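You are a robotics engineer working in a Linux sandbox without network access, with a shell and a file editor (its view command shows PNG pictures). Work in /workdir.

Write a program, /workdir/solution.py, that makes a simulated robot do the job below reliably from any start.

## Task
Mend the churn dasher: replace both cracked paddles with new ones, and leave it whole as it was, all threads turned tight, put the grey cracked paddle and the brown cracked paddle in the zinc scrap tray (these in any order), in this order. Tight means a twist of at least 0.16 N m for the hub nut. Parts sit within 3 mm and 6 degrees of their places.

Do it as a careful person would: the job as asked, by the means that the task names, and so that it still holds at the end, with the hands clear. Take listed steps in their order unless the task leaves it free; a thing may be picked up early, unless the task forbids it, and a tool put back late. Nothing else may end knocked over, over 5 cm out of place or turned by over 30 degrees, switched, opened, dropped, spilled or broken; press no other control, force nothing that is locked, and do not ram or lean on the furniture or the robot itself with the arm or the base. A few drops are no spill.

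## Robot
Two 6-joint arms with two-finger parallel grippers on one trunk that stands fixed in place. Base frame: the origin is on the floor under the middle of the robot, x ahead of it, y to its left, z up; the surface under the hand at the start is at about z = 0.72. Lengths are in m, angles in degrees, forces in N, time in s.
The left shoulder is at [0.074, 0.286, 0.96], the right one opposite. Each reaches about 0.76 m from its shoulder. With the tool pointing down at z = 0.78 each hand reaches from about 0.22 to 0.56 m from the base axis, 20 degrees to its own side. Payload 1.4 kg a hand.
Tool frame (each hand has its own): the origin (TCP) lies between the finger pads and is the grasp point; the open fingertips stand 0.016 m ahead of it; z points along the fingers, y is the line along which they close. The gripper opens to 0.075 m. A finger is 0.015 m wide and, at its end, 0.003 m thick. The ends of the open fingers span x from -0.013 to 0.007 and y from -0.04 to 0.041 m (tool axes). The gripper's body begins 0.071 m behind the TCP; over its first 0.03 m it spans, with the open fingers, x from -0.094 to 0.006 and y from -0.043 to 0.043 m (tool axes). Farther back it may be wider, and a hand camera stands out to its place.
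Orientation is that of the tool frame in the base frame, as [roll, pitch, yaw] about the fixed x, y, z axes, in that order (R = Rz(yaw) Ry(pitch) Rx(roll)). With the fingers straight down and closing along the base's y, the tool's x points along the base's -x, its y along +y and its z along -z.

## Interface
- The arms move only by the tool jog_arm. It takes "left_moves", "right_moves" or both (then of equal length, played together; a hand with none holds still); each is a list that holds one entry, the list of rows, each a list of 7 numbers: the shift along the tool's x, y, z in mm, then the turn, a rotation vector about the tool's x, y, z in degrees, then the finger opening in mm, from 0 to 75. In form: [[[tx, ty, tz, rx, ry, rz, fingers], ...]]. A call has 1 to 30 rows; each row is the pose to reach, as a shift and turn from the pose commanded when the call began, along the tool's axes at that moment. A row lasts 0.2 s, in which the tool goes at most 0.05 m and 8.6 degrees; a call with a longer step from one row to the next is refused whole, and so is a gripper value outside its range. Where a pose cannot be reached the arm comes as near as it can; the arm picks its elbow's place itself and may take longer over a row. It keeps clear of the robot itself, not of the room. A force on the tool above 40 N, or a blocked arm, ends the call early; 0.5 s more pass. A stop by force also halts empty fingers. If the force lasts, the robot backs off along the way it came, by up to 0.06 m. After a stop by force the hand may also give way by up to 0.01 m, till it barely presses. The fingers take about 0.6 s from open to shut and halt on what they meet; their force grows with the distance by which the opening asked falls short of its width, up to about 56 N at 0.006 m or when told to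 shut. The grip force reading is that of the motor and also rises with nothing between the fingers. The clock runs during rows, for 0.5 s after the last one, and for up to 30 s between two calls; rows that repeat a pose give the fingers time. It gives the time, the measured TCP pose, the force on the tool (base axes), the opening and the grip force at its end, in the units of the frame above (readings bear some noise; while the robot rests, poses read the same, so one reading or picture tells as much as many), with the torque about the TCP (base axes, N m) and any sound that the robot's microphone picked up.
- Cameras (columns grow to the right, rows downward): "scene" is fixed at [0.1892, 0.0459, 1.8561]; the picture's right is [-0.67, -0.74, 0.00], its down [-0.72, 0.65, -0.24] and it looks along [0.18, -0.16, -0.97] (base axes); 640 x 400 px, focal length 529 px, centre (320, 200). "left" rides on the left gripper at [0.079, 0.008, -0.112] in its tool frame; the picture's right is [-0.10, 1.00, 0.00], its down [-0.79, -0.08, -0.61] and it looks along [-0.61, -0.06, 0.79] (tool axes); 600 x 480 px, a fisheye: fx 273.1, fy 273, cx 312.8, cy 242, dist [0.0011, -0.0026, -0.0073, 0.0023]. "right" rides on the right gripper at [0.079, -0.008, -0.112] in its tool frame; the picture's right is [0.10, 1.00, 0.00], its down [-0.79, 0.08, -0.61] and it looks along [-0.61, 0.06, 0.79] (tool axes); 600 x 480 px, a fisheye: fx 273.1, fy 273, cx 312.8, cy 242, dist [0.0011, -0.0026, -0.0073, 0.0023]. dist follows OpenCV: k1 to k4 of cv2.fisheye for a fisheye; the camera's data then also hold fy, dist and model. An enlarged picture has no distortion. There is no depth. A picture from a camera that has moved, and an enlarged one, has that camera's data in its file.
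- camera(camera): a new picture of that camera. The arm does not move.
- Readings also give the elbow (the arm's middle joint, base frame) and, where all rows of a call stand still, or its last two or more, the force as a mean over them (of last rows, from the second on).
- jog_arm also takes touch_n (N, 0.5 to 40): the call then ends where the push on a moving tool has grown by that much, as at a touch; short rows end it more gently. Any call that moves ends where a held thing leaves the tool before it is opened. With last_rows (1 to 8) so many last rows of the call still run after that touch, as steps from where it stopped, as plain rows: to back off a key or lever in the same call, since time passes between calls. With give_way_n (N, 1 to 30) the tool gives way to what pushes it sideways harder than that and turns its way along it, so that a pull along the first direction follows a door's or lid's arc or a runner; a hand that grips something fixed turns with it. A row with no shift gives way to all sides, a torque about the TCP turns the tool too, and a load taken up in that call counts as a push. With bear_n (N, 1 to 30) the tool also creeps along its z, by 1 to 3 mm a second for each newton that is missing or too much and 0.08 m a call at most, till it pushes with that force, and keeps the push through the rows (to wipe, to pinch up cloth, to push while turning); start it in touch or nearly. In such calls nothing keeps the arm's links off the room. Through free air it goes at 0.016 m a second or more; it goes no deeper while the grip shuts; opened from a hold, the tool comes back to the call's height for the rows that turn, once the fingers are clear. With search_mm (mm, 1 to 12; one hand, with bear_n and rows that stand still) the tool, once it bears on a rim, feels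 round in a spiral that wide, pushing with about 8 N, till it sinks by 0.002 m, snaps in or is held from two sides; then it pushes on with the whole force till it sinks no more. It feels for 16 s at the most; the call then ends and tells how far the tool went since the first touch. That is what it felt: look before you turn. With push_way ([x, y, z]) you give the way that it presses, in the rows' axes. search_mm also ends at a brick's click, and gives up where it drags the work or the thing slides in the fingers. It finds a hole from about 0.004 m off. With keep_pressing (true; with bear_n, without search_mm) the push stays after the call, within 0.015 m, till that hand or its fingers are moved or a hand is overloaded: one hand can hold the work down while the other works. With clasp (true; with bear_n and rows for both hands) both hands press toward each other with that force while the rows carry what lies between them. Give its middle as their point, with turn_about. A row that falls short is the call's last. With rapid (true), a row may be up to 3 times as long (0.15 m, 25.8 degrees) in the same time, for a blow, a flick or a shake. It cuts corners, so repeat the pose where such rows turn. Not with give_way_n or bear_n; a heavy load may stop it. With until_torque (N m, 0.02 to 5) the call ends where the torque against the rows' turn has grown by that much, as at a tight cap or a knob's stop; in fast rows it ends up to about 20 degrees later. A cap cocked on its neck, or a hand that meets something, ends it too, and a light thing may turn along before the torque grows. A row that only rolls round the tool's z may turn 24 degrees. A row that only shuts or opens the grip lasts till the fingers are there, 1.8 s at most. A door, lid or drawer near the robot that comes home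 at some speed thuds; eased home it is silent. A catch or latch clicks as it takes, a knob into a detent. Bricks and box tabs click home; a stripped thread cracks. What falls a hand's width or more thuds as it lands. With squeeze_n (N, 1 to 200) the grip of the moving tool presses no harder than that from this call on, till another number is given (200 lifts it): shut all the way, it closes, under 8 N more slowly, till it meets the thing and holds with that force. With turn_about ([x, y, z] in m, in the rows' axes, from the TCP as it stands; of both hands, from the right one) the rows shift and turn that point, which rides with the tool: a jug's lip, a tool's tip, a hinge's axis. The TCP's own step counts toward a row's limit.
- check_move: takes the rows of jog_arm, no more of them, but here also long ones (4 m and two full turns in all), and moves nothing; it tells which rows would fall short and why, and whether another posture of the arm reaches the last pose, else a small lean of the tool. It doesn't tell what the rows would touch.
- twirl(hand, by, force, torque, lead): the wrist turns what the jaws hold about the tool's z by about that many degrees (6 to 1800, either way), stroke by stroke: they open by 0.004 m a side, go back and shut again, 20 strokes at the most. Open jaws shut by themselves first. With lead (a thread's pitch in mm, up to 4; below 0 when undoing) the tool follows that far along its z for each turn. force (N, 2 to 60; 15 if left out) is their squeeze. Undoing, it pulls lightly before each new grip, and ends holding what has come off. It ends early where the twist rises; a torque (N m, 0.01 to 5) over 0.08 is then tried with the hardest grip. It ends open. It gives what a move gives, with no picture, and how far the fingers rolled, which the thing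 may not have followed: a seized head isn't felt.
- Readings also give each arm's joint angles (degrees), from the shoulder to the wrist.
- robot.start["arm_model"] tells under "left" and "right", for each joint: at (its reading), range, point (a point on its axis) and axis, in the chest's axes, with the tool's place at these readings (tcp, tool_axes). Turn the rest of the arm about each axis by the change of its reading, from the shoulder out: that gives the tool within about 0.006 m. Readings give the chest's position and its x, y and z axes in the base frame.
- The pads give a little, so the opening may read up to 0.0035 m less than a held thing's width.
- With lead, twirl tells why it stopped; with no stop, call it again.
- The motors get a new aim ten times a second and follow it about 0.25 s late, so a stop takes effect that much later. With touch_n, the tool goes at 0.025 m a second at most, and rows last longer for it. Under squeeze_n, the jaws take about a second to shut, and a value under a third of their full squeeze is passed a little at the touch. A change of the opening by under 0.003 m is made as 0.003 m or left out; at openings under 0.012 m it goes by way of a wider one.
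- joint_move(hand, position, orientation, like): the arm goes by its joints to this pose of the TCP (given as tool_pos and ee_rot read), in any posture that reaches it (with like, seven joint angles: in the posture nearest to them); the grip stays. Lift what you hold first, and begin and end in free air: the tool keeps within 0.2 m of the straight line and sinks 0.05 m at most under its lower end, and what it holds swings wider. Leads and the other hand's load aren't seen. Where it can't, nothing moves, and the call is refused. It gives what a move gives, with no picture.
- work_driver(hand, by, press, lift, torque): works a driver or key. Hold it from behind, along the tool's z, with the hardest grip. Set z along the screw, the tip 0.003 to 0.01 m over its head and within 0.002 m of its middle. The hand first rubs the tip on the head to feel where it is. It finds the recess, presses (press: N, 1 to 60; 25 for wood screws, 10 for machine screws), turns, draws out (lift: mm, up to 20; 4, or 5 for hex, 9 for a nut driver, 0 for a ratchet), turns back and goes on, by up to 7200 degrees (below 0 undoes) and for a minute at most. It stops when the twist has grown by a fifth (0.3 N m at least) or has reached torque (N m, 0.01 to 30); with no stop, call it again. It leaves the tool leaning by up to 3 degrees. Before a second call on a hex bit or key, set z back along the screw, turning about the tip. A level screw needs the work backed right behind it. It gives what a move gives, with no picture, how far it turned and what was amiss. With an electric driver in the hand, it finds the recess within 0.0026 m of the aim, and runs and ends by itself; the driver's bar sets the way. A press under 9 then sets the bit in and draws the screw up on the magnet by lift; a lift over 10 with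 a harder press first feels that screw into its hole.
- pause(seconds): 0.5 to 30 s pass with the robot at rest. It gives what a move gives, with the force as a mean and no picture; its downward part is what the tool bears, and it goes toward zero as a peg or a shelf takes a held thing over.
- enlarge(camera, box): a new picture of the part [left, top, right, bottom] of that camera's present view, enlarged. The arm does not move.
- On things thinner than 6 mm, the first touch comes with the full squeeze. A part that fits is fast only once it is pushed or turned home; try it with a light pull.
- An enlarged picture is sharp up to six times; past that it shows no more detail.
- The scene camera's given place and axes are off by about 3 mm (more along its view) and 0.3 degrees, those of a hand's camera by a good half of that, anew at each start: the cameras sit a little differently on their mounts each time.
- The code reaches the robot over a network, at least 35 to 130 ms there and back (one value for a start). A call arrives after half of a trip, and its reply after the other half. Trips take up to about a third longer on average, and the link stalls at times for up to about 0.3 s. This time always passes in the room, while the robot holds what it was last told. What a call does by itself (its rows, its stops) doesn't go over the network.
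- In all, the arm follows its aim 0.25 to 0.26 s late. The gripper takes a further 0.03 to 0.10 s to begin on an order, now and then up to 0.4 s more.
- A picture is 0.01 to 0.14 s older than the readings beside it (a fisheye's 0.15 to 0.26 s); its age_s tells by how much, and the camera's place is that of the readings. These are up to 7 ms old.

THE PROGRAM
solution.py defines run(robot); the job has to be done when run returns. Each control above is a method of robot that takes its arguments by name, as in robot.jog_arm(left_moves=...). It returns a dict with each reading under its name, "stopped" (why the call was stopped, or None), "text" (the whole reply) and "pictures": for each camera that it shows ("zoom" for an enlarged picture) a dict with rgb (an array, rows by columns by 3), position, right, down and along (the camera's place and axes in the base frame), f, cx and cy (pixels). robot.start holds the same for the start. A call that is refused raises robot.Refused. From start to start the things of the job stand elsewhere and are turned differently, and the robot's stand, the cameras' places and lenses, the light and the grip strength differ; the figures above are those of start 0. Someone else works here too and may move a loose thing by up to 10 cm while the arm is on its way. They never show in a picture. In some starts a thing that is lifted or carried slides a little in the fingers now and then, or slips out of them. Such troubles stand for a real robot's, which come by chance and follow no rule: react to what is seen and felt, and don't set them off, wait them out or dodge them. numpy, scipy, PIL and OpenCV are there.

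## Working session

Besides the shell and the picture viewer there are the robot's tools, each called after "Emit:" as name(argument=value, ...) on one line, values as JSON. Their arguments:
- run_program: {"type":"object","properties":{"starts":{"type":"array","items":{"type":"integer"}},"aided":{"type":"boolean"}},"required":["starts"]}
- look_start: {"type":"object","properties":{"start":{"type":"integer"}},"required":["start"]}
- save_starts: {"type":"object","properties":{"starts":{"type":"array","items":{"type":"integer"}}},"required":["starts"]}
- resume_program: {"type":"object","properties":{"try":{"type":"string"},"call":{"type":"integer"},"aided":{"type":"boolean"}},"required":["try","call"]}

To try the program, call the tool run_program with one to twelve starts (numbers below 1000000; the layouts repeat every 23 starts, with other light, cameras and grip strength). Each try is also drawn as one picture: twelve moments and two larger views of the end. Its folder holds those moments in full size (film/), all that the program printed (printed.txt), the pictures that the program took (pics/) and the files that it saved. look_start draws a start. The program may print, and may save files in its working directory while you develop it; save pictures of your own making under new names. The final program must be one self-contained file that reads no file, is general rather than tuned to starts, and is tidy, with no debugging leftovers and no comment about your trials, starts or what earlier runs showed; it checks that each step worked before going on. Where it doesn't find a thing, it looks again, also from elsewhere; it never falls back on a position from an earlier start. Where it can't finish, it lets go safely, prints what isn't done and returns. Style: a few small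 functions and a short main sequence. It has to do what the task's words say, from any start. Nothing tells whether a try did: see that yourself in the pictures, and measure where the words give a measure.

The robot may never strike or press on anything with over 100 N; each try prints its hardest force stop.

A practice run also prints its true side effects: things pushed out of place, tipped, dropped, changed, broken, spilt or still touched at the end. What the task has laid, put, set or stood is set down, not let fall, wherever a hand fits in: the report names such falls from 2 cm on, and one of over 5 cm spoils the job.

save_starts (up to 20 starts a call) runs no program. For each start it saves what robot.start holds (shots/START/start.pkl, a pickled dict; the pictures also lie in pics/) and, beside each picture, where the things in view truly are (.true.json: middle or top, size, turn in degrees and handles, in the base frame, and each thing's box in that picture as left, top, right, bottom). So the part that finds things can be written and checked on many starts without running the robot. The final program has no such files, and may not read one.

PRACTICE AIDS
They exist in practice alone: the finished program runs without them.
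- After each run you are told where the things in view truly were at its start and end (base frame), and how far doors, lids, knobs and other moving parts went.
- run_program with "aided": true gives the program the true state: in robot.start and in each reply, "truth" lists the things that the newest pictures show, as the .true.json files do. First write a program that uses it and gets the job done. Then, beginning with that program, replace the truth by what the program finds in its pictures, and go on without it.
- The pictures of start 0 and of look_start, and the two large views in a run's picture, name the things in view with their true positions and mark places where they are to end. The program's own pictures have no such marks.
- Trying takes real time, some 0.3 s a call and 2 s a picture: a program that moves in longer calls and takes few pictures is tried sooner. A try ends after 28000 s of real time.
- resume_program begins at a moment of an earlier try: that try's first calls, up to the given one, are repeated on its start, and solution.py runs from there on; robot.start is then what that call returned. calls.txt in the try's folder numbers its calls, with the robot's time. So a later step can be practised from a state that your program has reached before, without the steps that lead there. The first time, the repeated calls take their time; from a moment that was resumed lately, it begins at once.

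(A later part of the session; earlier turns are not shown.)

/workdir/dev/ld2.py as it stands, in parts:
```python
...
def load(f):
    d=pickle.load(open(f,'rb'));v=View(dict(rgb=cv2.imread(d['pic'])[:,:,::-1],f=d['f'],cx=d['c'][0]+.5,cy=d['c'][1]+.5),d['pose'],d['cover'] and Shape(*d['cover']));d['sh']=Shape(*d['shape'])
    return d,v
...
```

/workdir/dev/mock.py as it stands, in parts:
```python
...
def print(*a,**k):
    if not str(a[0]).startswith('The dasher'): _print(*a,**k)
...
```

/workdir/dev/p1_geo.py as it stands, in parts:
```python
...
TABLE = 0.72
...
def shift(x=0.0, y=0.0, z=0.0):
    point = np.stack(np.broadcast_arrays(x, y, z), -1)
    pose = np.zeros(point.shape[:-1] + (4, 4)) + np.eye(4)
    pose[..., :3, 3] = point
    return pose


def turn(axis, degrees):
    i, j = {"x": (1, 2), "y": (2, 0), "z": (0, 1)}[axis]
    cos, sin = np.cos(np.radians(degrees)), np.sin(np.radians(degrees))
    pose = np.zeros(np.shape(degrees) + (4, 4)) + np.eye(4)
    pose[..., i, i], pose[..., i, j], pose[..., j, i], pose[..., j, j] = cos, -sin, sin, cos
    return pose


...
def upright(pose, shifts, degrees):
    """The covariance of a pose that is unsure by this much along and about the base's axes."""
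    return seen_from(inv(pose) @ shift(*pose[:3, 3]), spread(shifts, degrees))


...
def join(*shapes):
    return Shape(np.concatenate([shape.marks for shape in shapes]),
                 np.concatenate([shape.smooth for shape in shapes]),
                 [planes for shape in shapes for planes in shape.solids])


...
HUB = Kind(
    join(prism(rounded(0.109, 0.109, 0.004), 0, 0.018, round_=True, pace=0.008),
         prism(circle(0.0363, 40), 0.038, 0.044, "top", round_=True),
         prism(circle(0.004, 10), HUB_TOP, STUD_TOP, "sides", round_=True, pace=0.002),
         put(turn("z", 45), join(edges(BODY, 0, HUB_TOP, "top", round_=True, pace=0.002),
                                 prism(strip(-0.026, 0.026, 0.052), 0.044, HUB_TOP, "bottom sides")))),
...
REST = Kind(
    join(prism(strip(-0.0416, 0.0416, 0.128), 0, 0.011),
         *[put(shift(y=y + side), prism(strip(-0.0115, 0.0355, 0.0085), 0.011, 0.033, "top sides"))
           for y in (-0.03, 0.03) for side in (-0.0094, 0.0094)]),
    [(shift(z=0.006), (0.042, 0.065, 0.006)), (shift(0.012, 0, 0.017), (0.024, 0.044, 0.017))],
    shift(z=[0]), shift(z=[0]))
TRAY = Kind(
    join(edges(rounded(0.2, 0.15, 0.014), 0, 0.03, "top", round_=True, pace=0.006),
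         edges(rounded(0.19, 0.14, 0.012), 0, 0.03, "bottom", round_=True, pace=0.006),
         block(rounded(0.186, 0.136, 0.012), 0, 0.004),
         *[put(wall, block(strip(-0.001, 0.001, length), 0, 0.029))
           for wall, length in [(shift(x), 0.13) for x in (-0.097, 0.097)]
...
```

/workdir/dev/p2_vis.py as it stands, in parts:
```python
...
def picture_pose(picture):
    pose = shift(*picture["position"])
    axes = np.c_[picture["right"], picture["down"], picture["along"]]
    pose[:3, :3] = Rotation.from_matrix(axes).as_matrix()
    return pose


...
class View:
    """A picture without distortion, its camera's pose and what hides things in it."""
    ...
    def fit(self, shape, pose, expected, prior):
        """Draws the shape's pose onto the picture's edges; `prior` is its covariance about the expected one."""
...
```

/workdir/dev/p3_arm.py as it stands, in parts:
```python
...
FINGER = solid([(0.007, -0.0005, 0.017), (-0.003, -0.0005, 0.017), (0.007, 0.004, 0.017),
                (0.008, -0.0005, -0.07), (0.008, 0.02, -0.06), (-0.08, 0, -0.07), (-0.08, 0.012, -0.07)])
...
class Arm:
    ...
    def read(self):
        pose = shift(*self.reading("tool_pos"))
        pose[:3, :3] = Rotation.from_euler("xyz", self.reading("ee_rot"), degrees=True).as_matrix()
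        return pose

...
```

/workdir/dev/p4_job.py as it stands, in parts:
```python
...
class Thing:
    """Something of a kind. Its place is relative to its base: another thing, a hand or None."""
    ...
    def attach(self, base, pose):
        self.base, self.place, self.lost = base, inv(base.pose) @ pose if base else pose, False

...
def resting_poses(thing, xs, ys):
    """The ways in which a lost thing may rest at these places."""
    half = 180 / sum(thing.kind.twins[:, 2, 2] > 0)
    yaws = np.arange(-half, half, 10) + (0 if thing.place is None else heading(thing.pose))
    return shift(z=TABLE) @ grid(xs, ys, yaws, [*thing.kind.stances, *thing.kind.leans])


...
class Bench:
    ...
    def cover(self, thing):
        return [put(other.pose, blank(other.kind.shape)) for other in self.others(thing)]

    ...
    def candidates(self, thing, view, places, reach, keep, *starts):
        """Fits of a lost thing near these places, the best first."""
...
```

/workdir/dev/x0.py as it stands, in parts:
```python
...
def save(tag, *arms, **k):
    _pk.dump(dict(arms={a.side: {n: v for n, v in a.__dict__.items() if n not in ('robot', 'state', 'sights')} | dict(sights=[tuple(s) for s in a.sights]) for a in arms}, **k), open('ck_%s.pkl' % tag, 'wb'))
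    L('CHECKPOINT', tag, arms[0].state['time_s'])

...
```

View /workdir/v/a.png

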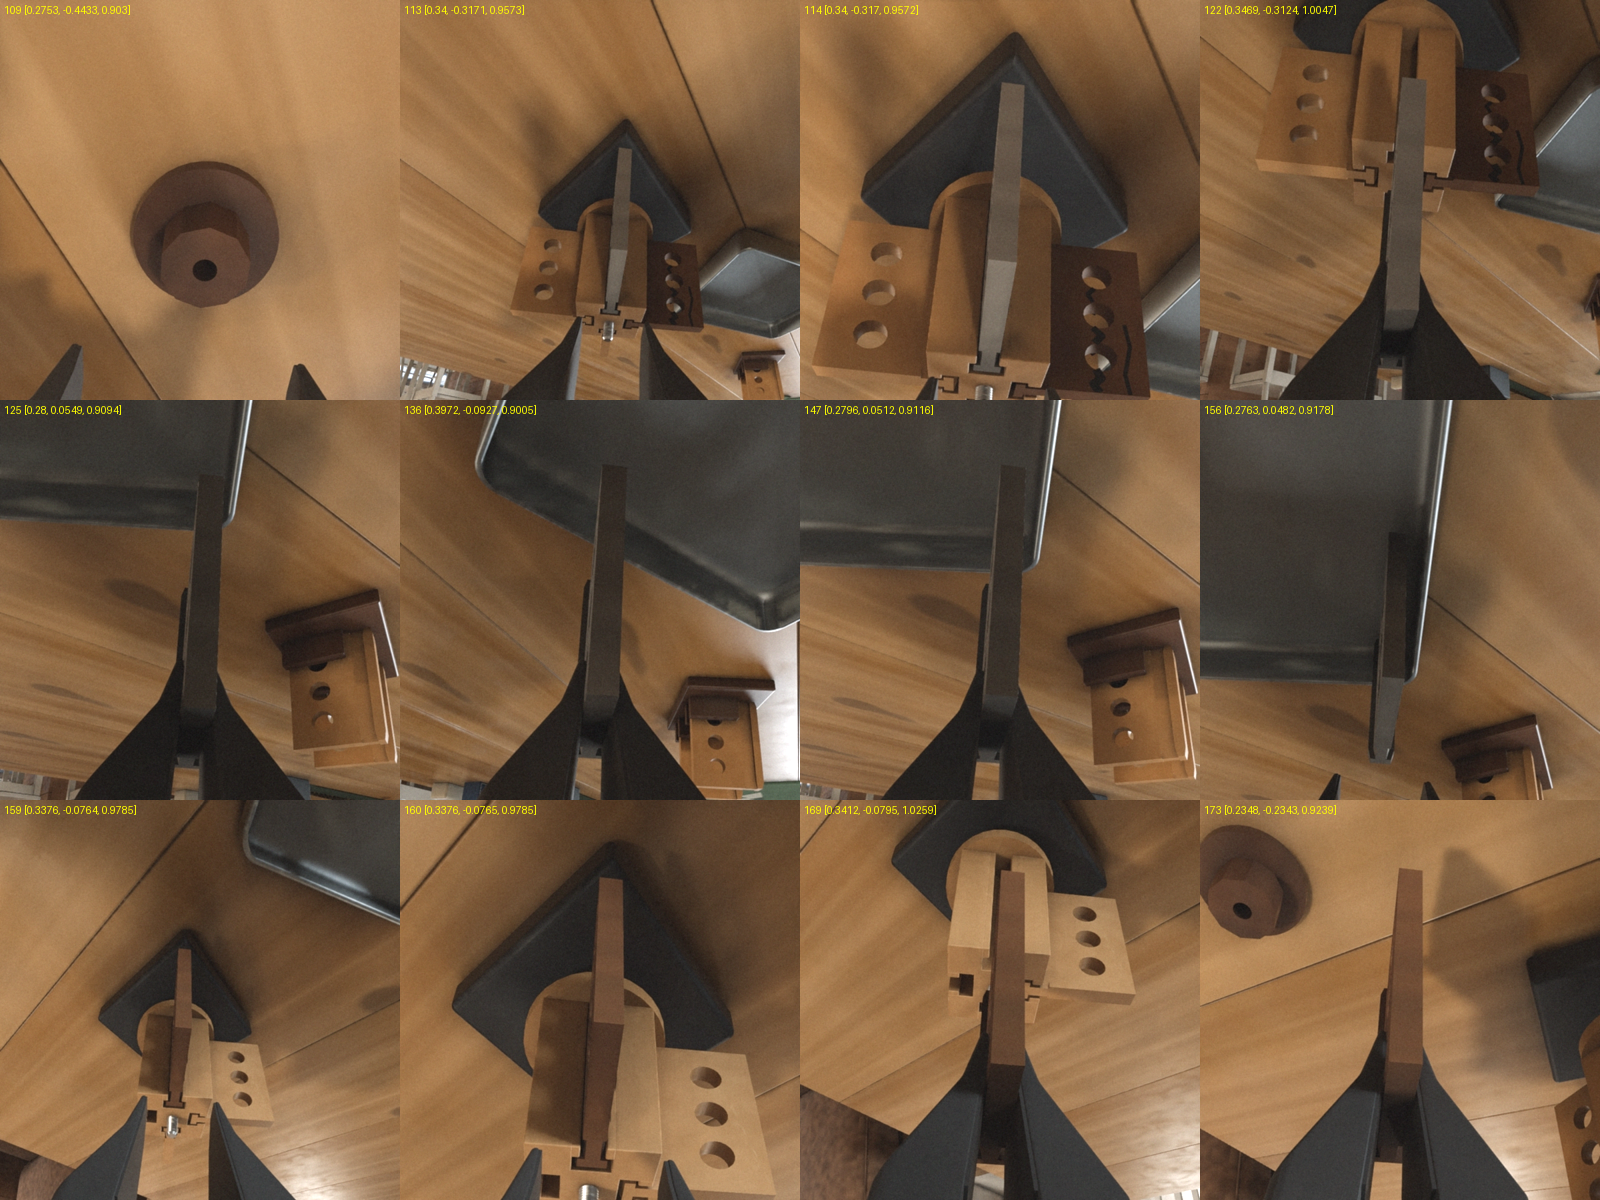

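```bash
cd /workdir; python3 - <<'E'
from PIL import Image, ImageDraw
import glob, json, os
names=['003','004','006','007','008','009']
W=Image.new('RGB',(3*520,2*520))
for i,n in enumerate(names):
    f=f'runs/027_start262/pics/{n}_zoom'
    im=Image.open(f+'.png').convert('RGB'); s=im.size; im.thumbnail((520,520)); im=im.point(lambda v:min(255,int(v*1.6)))
    j=json.load(open(f+'.json'))
    d=ImageDraw.Draw(im); d.text((4,4),f"{n} {s} f={j['f']}",fill='yellow')
    W.paste(im,(520*(i%3),520*(i//3)))
W.save('v/a.png')
E
cat dev/t33.py | head -60; cat dev/mock.py | head -80
```

```text
exec(open('ld2.py').read())
ims=[]
for a in sys.argv[1:]:
    r,n=a.split('/');f=glob.glob('/workdir/runs/%s/ov/%s*.pkl'%(r if '_' in r else '013_start'+r,n))[0];d,v=load(f);im=draw(v,[(d['sh'],d['fit'])]);cv2.putText(im,a,(5,30),0,1,(0,255,255),2);ims.append(im)
tile(ims,'../v/a.png')
# kinematic dry run: truth in place of vision, to test planning on all layouts
for _f in ('p1_geo','p2_vis','p3_arm','p4_job','p5_do'):
    exec(compile(open('/workdir/dev/%s.py'%_f).read().replace('points[..., 0] - 0.13','points[..., 0] - (0.13 if __import__("sys")._getframe(2).f_code.co_name!="jog_arm" else -1)'),_f+'.py','exec'))
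import pickle,json,glob,sys,time,types
np.set_printoptions(precision=3,suppress=True,linewidth=170)
def fmt(T):
    e=Rotation.from_matrix(T[:3,:3]).as_euler('xyz',degrees=True); return '[%.0f %.0f %.0f|%.0f %.0f %.0f]'%(*T[:3,3]*1e3,*e)
V='-v' in sys.argv
class Robot:
    class Refused(Exception): pass
    def __init__(s,st):
        s.start=pickle.load(open(f'/workdir/shots/{st}/start.pkl','rb'));s.s={k:v for k,v in s.start.items() if k!='pictures'};s.t=0;s.calls=0;s.pics=0;s.minclear=1;s.minmargin=99;s.turns=THREAD;s.h=0
        T=[t for f in glob.glob(f'/workdir/shots/{st}/pics/*.true.json') for t in json.load(open(f))['things']];s.truth={}
        for t in T:
            n={'hub nut':'dasher'}.get(t['name'],t['name'])
            if n in('dasher','scrap tray','paddle rest'): s.truth[n]=shift(*t.get('centre',t.get('top'))[:2],TABLE)@turn('z',t['yaw']+(90 if n=='paddle rest' else 0))
        if 'paddle rest' not in s.truth:
            P={tuple(t['centre']):t['yaw'] for t in T if t['name']=='paddle' and t['centre'][1]>0};s.truth['paddle rest']=shift(*np.mean(list(P),0)[:2],TABLE)@turn('z',list(P.values())[0])
    def set(s,h,T):
        s.s[h+'_tool_pos']=T[:3,3].tolist();s.s[h+'_ee_rot']=Rotation.from_matrix(T[:3,:3]).as_euler('xyz',degrees=True).tolist()
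    def joint_move(s,hand,position,orientation,like):
        s.s[hand+'_tool_pos']=position;s.s[hand+'_ee_rot']=orientation;s.t+=3;return dict(s.s,stopped=None,text="")
    def pause(s,seconds): s.t+=.6;return dict(s.s,stopped=None,text="")
    def jog_arm(s,rapid=False,until_torque=None,touch_n=None,**k):
        h='left' if 'left_moves' in k else 'right';rows=k[h+'_moves'][0];a=[a for a in B.arms if a.side==h][0];assert 0<len(rows)<=30
        C=a.given_shoulder@tool_pose(a.command);P=np.array([C]+[C@to_pose(np.array(r[:6])*np.repeat([1e-3,np.pi/180],3)) for r in rows]);d,g=apart(P[:-1],P[1:]);f=3 if rapid else 1
        assert d.max()<=.05*f and g.max()<=8.6*f,(d,g)
        J=a.inverse(P);Ef=a.shoulder@turn('z',J[:,0])@shift(.02)@turn('y',J[:,1])@shift(z=UPPER_ARM)@turn('y',J[:,2])
        s.link=min(getattr(s,'link',1),clearance(Ef,np.array([(0,0,z,.04) for z in (.1,.15,.2,.2522)]),B.others(a)).min())
        if V:
            G=clearance(Ef,np.array([(0,0,z,.04) for z in (.1,.15,.2,.2522)]),B.others(a));k=G.argmin()
            if G[k]<.03: print('  LINK',(G*1e3).round(),fmt(Ef[k]@shift(z=.2522)),fmt(P[k]),J[k].round(),sys._getframe(6).f_code.co_name)
        s.minmargin=min(s.minmargin,a.margin(P).min())
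        if rapid and sys._getframe(4).f_code.co_name=='swing':
            c=(lambda p,b,o:clearance(p,b,o,True))(P,B.balls(a,rows[-1][6] or 1000*s.s[h+'_opening']),B.others(a)).min()
            if V and c<.008:
                bl=B.balls(a,rows[-1][6] or 1000*s.s[h+'_opening']);G=(lambda p,b,o:clearance(p,b,o,True))(P,bl,B.others(a));k=G.argmin();ob=min(B.others(a),key=lambda o:(lambda p,b,o:clearance(p,b,o,True))(P[k],bl,[o]));kb=np.argmin([(lambda p,b,o:clearance(p,b,o,True))(P[k],b[None],[ob]) for b in bl])
                print('  CLOSE',(G*1e3).round(),ob.name,(bl[kb]*1e3).round(),fmt(P[k]),'from',J[0].round(),fmt(P[0]),'to',J[-1].round(),fmt(P[-1]))
            if c<s.minclear: s.minclear=c;s.where=sys._getframe(6).f_code.co_name
        op=rows[-1][6];stop=None;E=a.given_shoulder@tool_pose(a.command*0+J[-1]-(J[-1]-J[-2]).clip(-.01,.01)*0-LEAD[0]);s.s[h+'_ft_torque']=[0,0,.5 if op==0 and s.h==0 else .1]
        if op==27:
            op=30.5;dy=(a.inverse(P[-1])-a.inverse(P[0]))[5]
            s.h-=dy/360*NUT_PITCH
            if s.h<THREAD: E=shift(z=P[0][2,3]-E[2,3])@E
            if s.h<0: s.h=0;stop='torque'
            s.h=min(s.h,THREAD)
        elif op==0:
            fr=sys._getframe(1);op=1000*s.s[h+'_opening']
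            while fr and 'grasp' not in fr.f_locals: fr=fr.f_back
            if fr and not a.holds: op=1000*fr.f_locals['grasp'].width
            if fr and fr.f_code.co_name=='tighten': s.s[h+'_ft_torque']=[0,0,.5]
        s.s[h+'_opening']=op/1000;s.set(h,E);s.t+=.2*len(rows)+.62;s.calls+=1
        return dict(s.s,stopped=stop,text="")
LEAD=[np.zeros(6)];_play=Arm.play
def follow(self,joints,opening=None,**o):
    return self.play(joints,opening,**o)
Arm.follow=follow;Arm.learn=lambda *a:None
def find(self,thing):
    if thing.name in R.truth: thing.attach(None,R.truth[thing.name])
    else: raise Exception('lost '+thing.name)
def look(self,arm,thing,*a):
    R.pics+=1;R.t+=1;thing.anchor=1;return True
def inspect(*a): R.pics+=1;return True
Bench.find,Bench.look,Bench.inspect=find,look,inspect
def gauge(bench,arm,part,seat):
    R.pics+=1;h=R.h if part.kind is NUT else 0;part.base,part.place=bench.hub,shift(z=h)@seat;return h
Bench.gauge=gauge
def pick_out_cracked(bench):
    study(bench,bench.hub);bench.cracked=sorted(sorted(bench.fitted,key=lambda p:p.pose[0,3])[:2],key=lambda p:p.pose[1,3]);bench.slots=np.array([p.place for p in bench.cracked])
    for p in bench.cracked: p.name='cracked'
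    return True
STEPS[1]=('find',pick_out_cracked)
_init=Bench.__init__
def init(s,r):
    global B;_init(s,r);B=s
Bench.__init__=init
_adv,_choose,_T=advance,choose,Trouble.__init__
def choose(bench,part,leg,base):
    g=_choose(bench,part,leg,base);v=ease(bench,leg.arm,part,leg.grasp._replace(pose=inv(part.place)),g[None],rise(bench,part,base))[0]
    R.legs+='%s%s%d%s '%(part.name[:2],leg.arm.side[0].upper(),min(9,v*10),'^' if base is bench.tray and g[2,3]>.735 else '')
```

View /workdir/v/a.png

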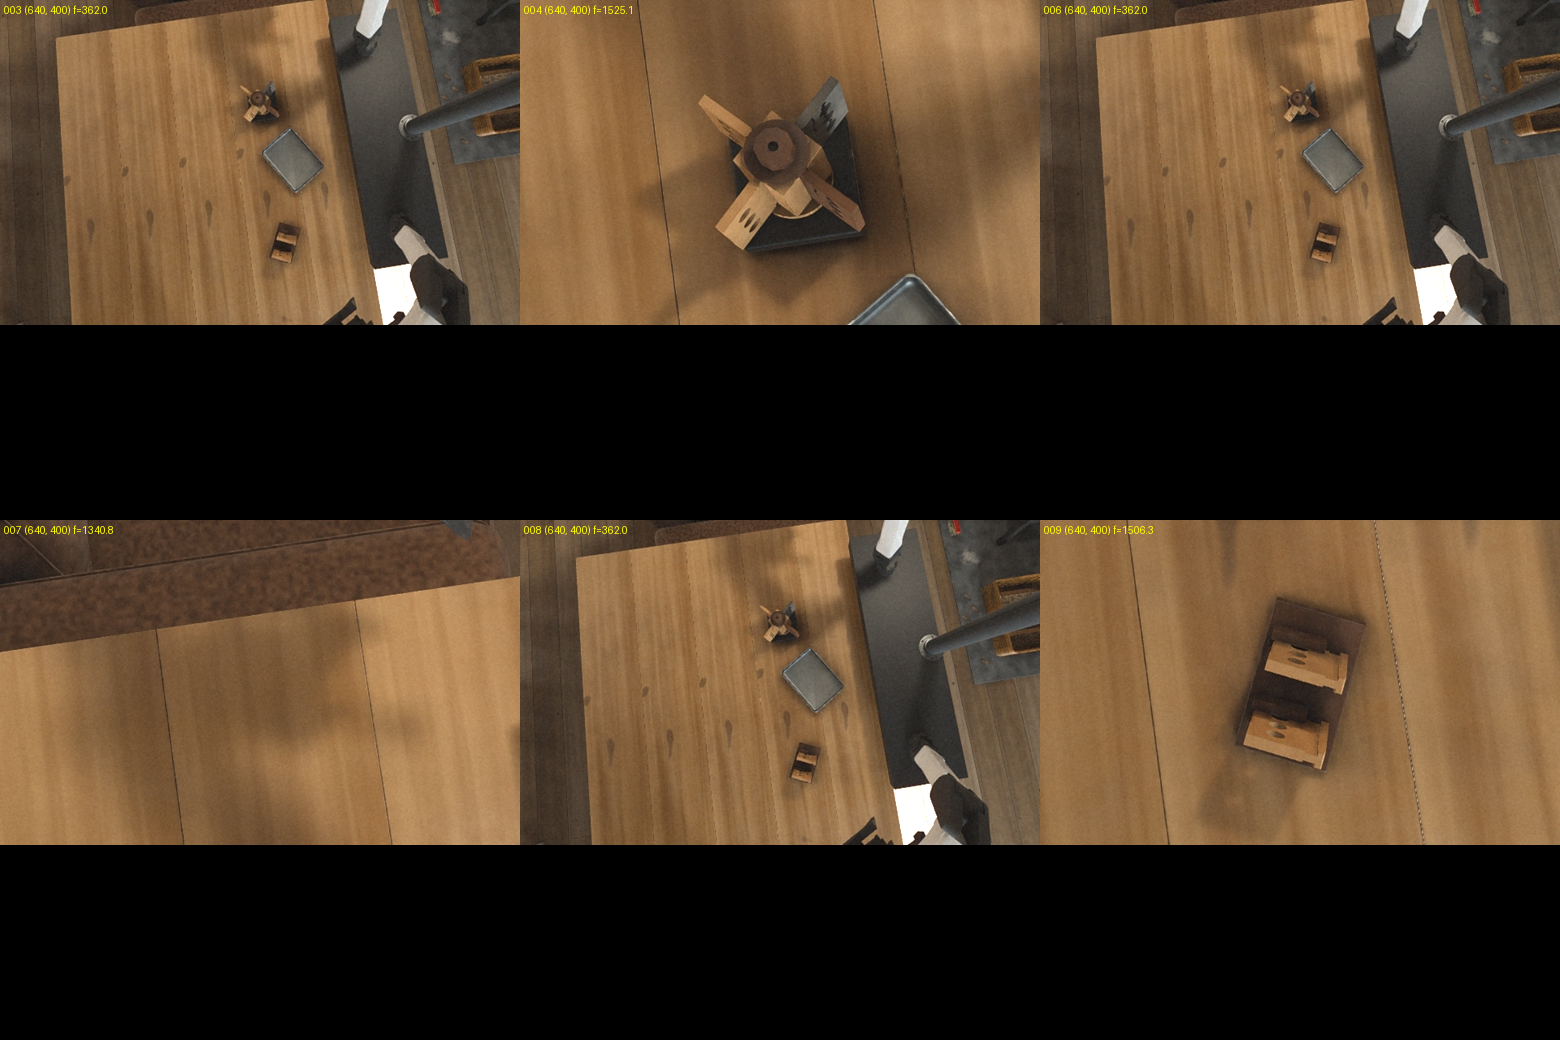

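```bash
cd /workdir/dev; cat ld2.py; cat > t70.py <<'E'
# replay of the first tray search of a run from its saved pictures
import sys,json,glob,os,re
for _f in ('p1_geo','p2_vis','p3_arm','p4_job','p5_do'): exec(open(f'/workdir/dev/{_f}.py').read())
from PIL import Image
np.set_printoptions(precision=3,suppress=True,linewidth=170)
def pic(f):
    j=json.load(open(f[:-4]+'.json'));j['rgb']=np.array(Image.open(f).convert('RGB'));return j
def fmt(T):
    e=Rotation.from_matrix(T[:3,:3]).as_euler('xyz',degrees=True); return '[%.0f %.0f %.0f|%.0f %.0f %.0f]'%(*T[:3,3]*1e3,*e)
class B(Bench):
    def __init__(s):
        s.hub,s.rest,s.tray=Thing('h',HUB),Thing('r',REST),Thing('t',TRAY);s.things=[s.hub,s.tray,s.rest]
if __name__=='__main__':
  b=B();d='/workdir/runs/027_start262/pics/'
  b.hub.attach(None,shift(.455,-.18,TABLE))
  p=pic(d+'006_zoom.png');v=View(p,picture_pose(p),join(FINGER,*b.cover(b.tray)))
  xs,ys=np.arange(0.29, 0.75, 0.11), np.arange(-0.55, 0.6, 0.11)
  for f in b.candidates(b.tray,v,resting_poses(b.tray,xs,ys),.55*.11,8): print(fmt(f.pose),round(f.score,3),round(f.surprise,1))
  g=b.candidates(b.tray,v,resting_poses(b.tray,xs,ys),.55*.11,8)[0].pose
  T=shift(.372,.04,TABLE)@turn('z',122)
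  f=v.fit(TRAY.shape,T,T,upright(T,(.01,.01,.002),(1.5,1.5,8)));print('true',fmt(f.pose),f.score)
  p=pic(d+'007_zoom.png');v=View(p,picture_pose(p),join(FINGER,*b.cover(b.tray)))
  for f in b.candidates(b.tray,v,resting_poses(b.tray,*g[:2,3]),.025,4,g): print(' ',fmt(f.pose),round(f.score,3),round(f.surprise,1))
E
OMP_NUM_THREADS=1 python3 t70.py; ls ../runs | wc -l; ls ../shots | wc -l
```

```text
import sys,glob,pickle,time,types,os
exec(''.join(open('/workdir/dev/%s.py'%f).read() for f in('p1_geo','p2_vis','p3_arm','p4_job','p5_do')))
np.set_printoptions(precision=2,suppress=True,linewidth=200)
def load(f):
    d=pickle.load(open(f,'rb'));v=View(dict(rgb=cv2.imread(d['pic'])[:,:,::-1],f=d['f'],cx=d['c'][0]+.5,cy=d['c'][1]+.5),d['pose'],d['cover'] and Shape(*d['cover']));d['sh']=Shape(*d['shape'])
    return d,v
def terr(d,P):
    k=d['kind'];kind=NUT if 'nut' in k else HUB if 'dasher' in k else TRAY if 'tray' in k else REST if 'rest' in k else PADDLE
    c=(P@shift(z=.012 if kind is NUT else .075 if kind is HUB else .015 if kind is TRAY else .0165 if kind is REST else 0))[:3,3]
    key={id(NUT):'hub nut',id(HUB):'dasher hub',id(TRAY):'tray',id(REST):'rest',id(PADDLE):'paddle'}[id(kind)]
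    t=[t for t in d['truth'] if key in t['name'] and 'centre' in t and (key=='rest' or 'rest' not in t['name'])]
    if not t: return 999
    return min(norm(t['centre']-c) for t in t)*1e3
def draw(view,items,z=1.0):
    im=cv2.resize((255*(view.rgb[:,:,::-1]/255.)**.6).astype(np.uint8),None,fx=z,fy=z,interpolation=cv2.INTER_CUBIC)
    for (s,T),col in zip(items,[(0,255,0),(255,0,255),(0,255,255),(255,255,0)]*5):
        for a in view.project(view.marks(s,T)[0],T)[1]: cv2.circle(im,tuple(np.round(((a+.5)*z-.5)*8).astype(int)),9,col,-1,cv2.LINE_AA,3)
    return im
def tile(ims,out,cols=3,S=640):
    o=[]
    for im in ims:
        k=S/max(im.shape);im=cv2.resize(im,None,fx=k,fy=k,interpolation=cv2.INTER_AREA);t=np.zeros((S,S,3),np.uint8);t[:im.shape[0],:im.shape[1]]=im[:S,:S];o.append(t)
    while len(o)%cols: o.append(o[0]*0)
    cv2.imwrite(out,np.vstack([np.hstack(o[i:i+cols]) for i in range(0,len(o),cols)]))
[475 -498 720|1 0 -0] 0.497 0.7
[372 43 719|0 0 -57] 0.474 1.0
[372 43 719|0 0 -57] 0.466 1.5
[372 43 719|0 0 -57] 0.465 0.4
[715 -472 720|1 0 -91] 0.396 0.5
[376 48 720|0 0 -64] 0.326 0.7
[379 49 720|0 0 -64] 0.321 1.6
[778 -496 720|-0 0 -1] 0.297 0.2
true [372 43 719|-0 -0 123] 0.4703986173604916
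  [502 -471 720|0 0 -90] 0.447 0.1
  [477 -496 721|2 -1 1] 0.385 0.9
  [477 -496 721|1 -1 1] 0.377 0.8
  [470 -496 720|-0 -0 9] 0.156 0.1
  [484 -476 720|0 -0 -80] 0.131 0.0
157
80
```

```bash
cd /workdir/dev; ls ../runs | tr '\n' ' ' | cut -c1-2500; echo; ls ../shots | tr '\n' ' '; echo; python3 - <<'E'
import json,glob
for st in sorted(map(int,__import__('os').listdir('/workdir/shots')))[:50]:
    T=[t for f in glob.glob(f'/workdir/shots/{st}/pics/*.true.json') for t in json.load(open(f))['things']]
    d={t['name']:(t.get('centre',t.get('top')),t['yaw']) for t in T if 'tray' in t['name'] or 'rest' in t['name'] or 'nut' in t['name']}
    print(st,st%23,d.get('scrap tray'),d.get('paddle rest'),d.get('hub nut'))
E
```

```text
003_start13 003_start18 004_start3 005_start3 006_start3 007_start3 008_start1 008_start11 008_start13 008_start19 008_start21 008_start6 009_start11 009_start3 010_start3 011_start11 011_start3 012_start11 012_start19 012_start3 012_start6 013_start0 013_start11 013_start13 013_start14 013_start16 013_start17 013_start2 013_start20 013_start22 013_start3 013_start5 013_start7 014_start10 014_start11 014_start12 014_start14 014_start15 014_start16 014_start22 014_start3 014_start4 014_start7 014_start8 014_start9 015_start40 015_start41 015_start42 015_start43 015_start44 015_start46 015_start47 015_start48 015_start51 015_start52 015_start54 015_start59 018_start100 018_start101 018_start102 018_start103 018_start105 018_start107 018_start111 018_start120 018_start122 018_start129 018_start135 018_start51 019_start107 020_start102 020_start107 020_start200 020_start201 020_start202 020_start203 020_start204 020_start205 020_start206 020_start207 020_start208 020_start51 021_start103 021_start206 021_start48 022_start206 022_start209 022_start210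 022_start211 022_start212 022_start213 022_start214 022_start215 022_start216 022_start217 022_start218 022_start51 023_start219 023_start220 023_start221 023_start222 023_start223 023_start224 023_start225 023_start226 023_start227 023_start228 023_start229 023_start230 024_start222 024_start223 024_start224 024_start231 024_start232 024_start233 024_start234 024_start235 024_start236 024_start237 024_start238 024_start239 025_start0 025_start11 025_start129 025_start13 025_start200 025_start204 025_start208 025_start222 025_start223 025_start227 025_start48 025_start51 026_start240 026_start241 026_start242 026_start243 026_start244 026_start245 026_start246 026_start247 026_start248 026_start249 026_start251 026_start252 027_start250 027_start253 027_start254 027_start255 027_start256 027_start257 027_start258 027_start259 027_start260 027_start261 027_start262 027_start263 

0 1 10 100 101 102 103 104 105 106 107 108 109 11 110 111 112 113 114 115 116 117 118 119 12 120 121 122 123 124 125 126 127 128 129 13 130 131 132 133 134 135 136 137 138 139 14 15 16 17 18 19 2 20 21 22 23 24 25 26 27 28 29 3 30 31 32 33 34 35 36 37 38 39 4 5 6 7 8 9 
0 0 ([0.575, -0.013, 0.724], 56.0) ([0.376, 0.265, 0.737], -107.0) ([0.505, -0.23, 0.866], -90.0)
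1 1 ([0.583, -0.128, 0.724], 86.0) ([0.49, 0.188, 0.737], -121.0) ([0.455, -0.33, 0.866], -90.0)
2 2 ([0.486, -0.121, 0.724], -113.0) ([0.493, 0.14, 0.737], -77.0) ([0.505, -0.33, 0.866], -90.0)
3 3 ([0.315, -0.016, 0.724], -143.0) ([0.527, 0.208, 0.737], -113.0) ([0.455, -0.23, 0.866], -90.0)
4 4 ([0.464, -0.053, 0.724], -135.0) ([0.514, 0.235, 0.737], -87.0) ([0.455, -0.28, 0.866], -90.0)
5 5 ([0.521, -0.026, 0.724], -14.0) ([0.525, 0.234, 0.737], -76.0) ([0.505, -0.23, 0.866], -90.0)
6 6 ([0.45, -0.067, 0.724], -108.0) ([0.578, 0.201, 0.737], -82.0) ([0.505, -0.28, 0.866], -90.0)
7 7 ([0.572, 0.014, 0.724], -42.0) ([0.384, 0.264, 0.737], -72.0) ([0.505, -0.23, 0.866], -90.0)
8 8 ([0.587, -0.055, 0.724], 179.0) ([0.373, 0.222, 0.737], -125.0) ([0.505, -0.23, 0.866], -90.0)
9 9 ([0.372, 0.04, 0.724], 122.0) ([0.445, 0.336, 0.737], -115.0) ([0.455, -0.18, 0.866], -90.0)
10 10 ([0.408, 0.064, 0.724], 79.0) ([0.375, 0.289, 0.737], -92.0) ([0.455, -0.18, 0.866], -90.0)
11 11 ([0.463, -0.068, 0.724], 152.0) ([0.536, 0.237, 0.737], -59.0) ([0.555, -0.28, 0.866], -90.0)
12 12 ([0.408, 0.068, 0.724], -19.0) ([0.423, 0.332, 0.737], -88.0) ([0.455, -0.18, 0.866], -90.0)
13 13 ([0.636, 0.095, 0.724], 179.0) ([0.382, 0.226, 0.737], -98.0) ([0.505, -0.13, 0.866], -90.0)
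14 14 ([0.482, 0.058, 0.724], 4.0) None ([0.505, -0.18, 0.866], -90.0)
15 15 ([0.641, 0.08, 0.724], -128.0) ([0.376, 0.238, 0.737], -113.0) ([0.505, -0.13, 0.866], -90.0)
16 16 ([0.352, -0.076, 0.724], -20.0) ([0.356, 0.222, 0.737], -120.0) ([0.455, -0.28, 0.866], -90.0)
17 17 ([0.484, -0.095, 0.724], -160.0) ([0.547, 0.156, 0.737], -109.0) ([0.555, -0.33, 0.866], -90.0)
18 18 ([0.494, -0.006, 0.724], 104.0) ([0.47, 0.212, 0.737], -66.0) ([0.505, -0.28, 0.866], -90.0)
19 19 ([0.513, 0.08, 0.724], 158.0) ([0.539, 0.268, 0.737], -92.0) ([0.455, -0.18, 0.866], -90.0)
20 20 ([0.501, 0.078, 0.724], 36.0) ([0.468, 0.291, 0.737], -103.0) ([0.505, -0.13, 0.866], -90.0)
21 21 ([0.477, 0.08, 0.724], -109.0) ([0.456, 0.286, 0.737], -91.0) ([0.455, -0.18, 0.866], -90.0)
22 22 ([0.47, 0.082, 0.724], 14.0) ([0.542, 0.38, 0.737], -71.0) ([0.505, -0.13, 0.866], -90.0)
23 0 ([0.575, -0.013, 0.724], 56.0) ([0.376, 0.265, 0.737], -107.0) ([0.505, -0.23, 0.866], -90.0)
24 1 ([0.583, -0.128, 0.724], 86.0) ([0.49, 0.188, 0.737], -121.0) ([0.455, -0.33, 0.866], -90.0)
25 2 ([0.486, -0.121, 0.724], -113.0) ([0.493, 0.14, 0.737], -77.0) ([0.505, -0.33, 0.866], -90.0)
26 3 ([0.315, -0.016, 0.724], -143.0) ([0.527, 0.208, 0.737], -113.0) ([0.455, -0.23, 0.866], -90.0)
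27 4 ([0.464, -0.053, 0.724], -135.0) ([0.514, 0.235, 0.737], -87.0) ([0.455, -0.28, 0.866], -90.0)
28 5 ([0.521, -0.026, 0.724], -14.0) ([0.525, 0.234, 0.737], -76.0) ([0.505, -0.23, 0.866], -90.0)
29 6 ([0.45, -0.067, 0.724], -108.0) ([0.578, 0.201, 0.737], -82.0) ([0.505, -0.28, 0.866], -90.0)
30 7 ([0.572, 0.014, 0.724], -42.0) ([0.384, 0.264, 0.737], -72.0) ([0.505, -0.23, 0.866], -90.0)
31 8 ([0.587, -0.055, 0.724], 179.0) ([0.373, 0.222, 0.737], -125.0) ([0.505, -0.23, 0.866], -90.0)
32 9 ([0.372, 0.04, 0.724], 122.0) ([0.445, 0.336, 0.737], -115.0) ([0.455, -0.18, 0.866], -90.0)
33 10 ([0.408, 0.064, 0.724], 79.0) ([0.375, 0.289, 0.737], -92.0) ([0.455, -0.18, 0.866], -90.0)
34 11 ([0.463, -0.068, 0.724], 152.0) ([0.536, 0.237, 0.737], -59.0) ([0.555, -0.28, 0.866], -90.0)
35 12 ([0.408, 0.068, 0.724], -19.0) ([0.423, 0.332, 0.737], -88.0) ([0.455, -0.18, 0.866], -90.0)
36 13 ([0.636, 0.095, 0.724], 179.0) ([0.382, 0.226, 0.737], -98.0) ([0.505, -0.13, 0.866], -90.0)
37 14 ([0.482, 0.058, 0.724], 4.0) None ([0.505, -0.18, 0.866], -90.0)
38 15 ([0.641, 0.08, 0.724], -128.0) ([0.376, 0.238, 0.737], -113.0) ([0.505, -0.13, 0.866], -90.0)
39 16 ([0.352, -0.076, 0.724], -20.0) ([0.356, 0.222, 0.737], -120.0) ([0.455, -0.28, 0.866], -90.0)
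100 8 ([0.587, -0.055, 0.724], 179.0) ([0.373, 0.222, 0.737], -125.0) ([0.505, -0.23, 0.866], -90.0)
101 9 ([0.372, 0.04, 0.724], 122.0) ([0.445, 0.336, 0.737], -115.0) ([0.455, -0.18, 0.866], -90.0)
102 10 ([0.408, 0.064, 0.724], 79.0) ([0.375, 0.289, 0.737], -92.0) ([0.455, -0.18, 0.866], -90.0)
103 11 ([0.463, -0.068, 0.724], 152.0) ([0.536, 0.237, 0.737], -59.0) ([0.555, -0.28, 0.866], -90.0)
104 12 ([0.408, 0.068, 0.724], -19.0) ([0.423, 0.332, 0.737], -88.0) ([0.455, -0.18, 0.866], -90.0)
105 13 ([0.636, 0.095, 0.724], 179.0) ([0.382, 0.226, 0.737], -98.0) ([0.505, -0.13, 0.866], -90.0)
106 14 ([0.482, 0.058, 0.724], 4.0) None ([0.505, -0.18, 0.866], -90.0)
107 15 ([0.641, 0.08, 0.724], -128.0) ([0.376, 0.238, 0.737], -113.0) ([0.505, -0.13, 0.866], -90.0)
108 16 ([0.352, -0.076, 0.724], -20.0) ([0.356, 0.222, 0.737], -120.0) ([0.455, -0.28, 0.866], -90.0)
109 17 ([0.484, -0.095, 0.724], -160.0) ([0.547, 0.156, 0.737], -109.0) ([0.555, -0.33, 0.866], -90.0)
```

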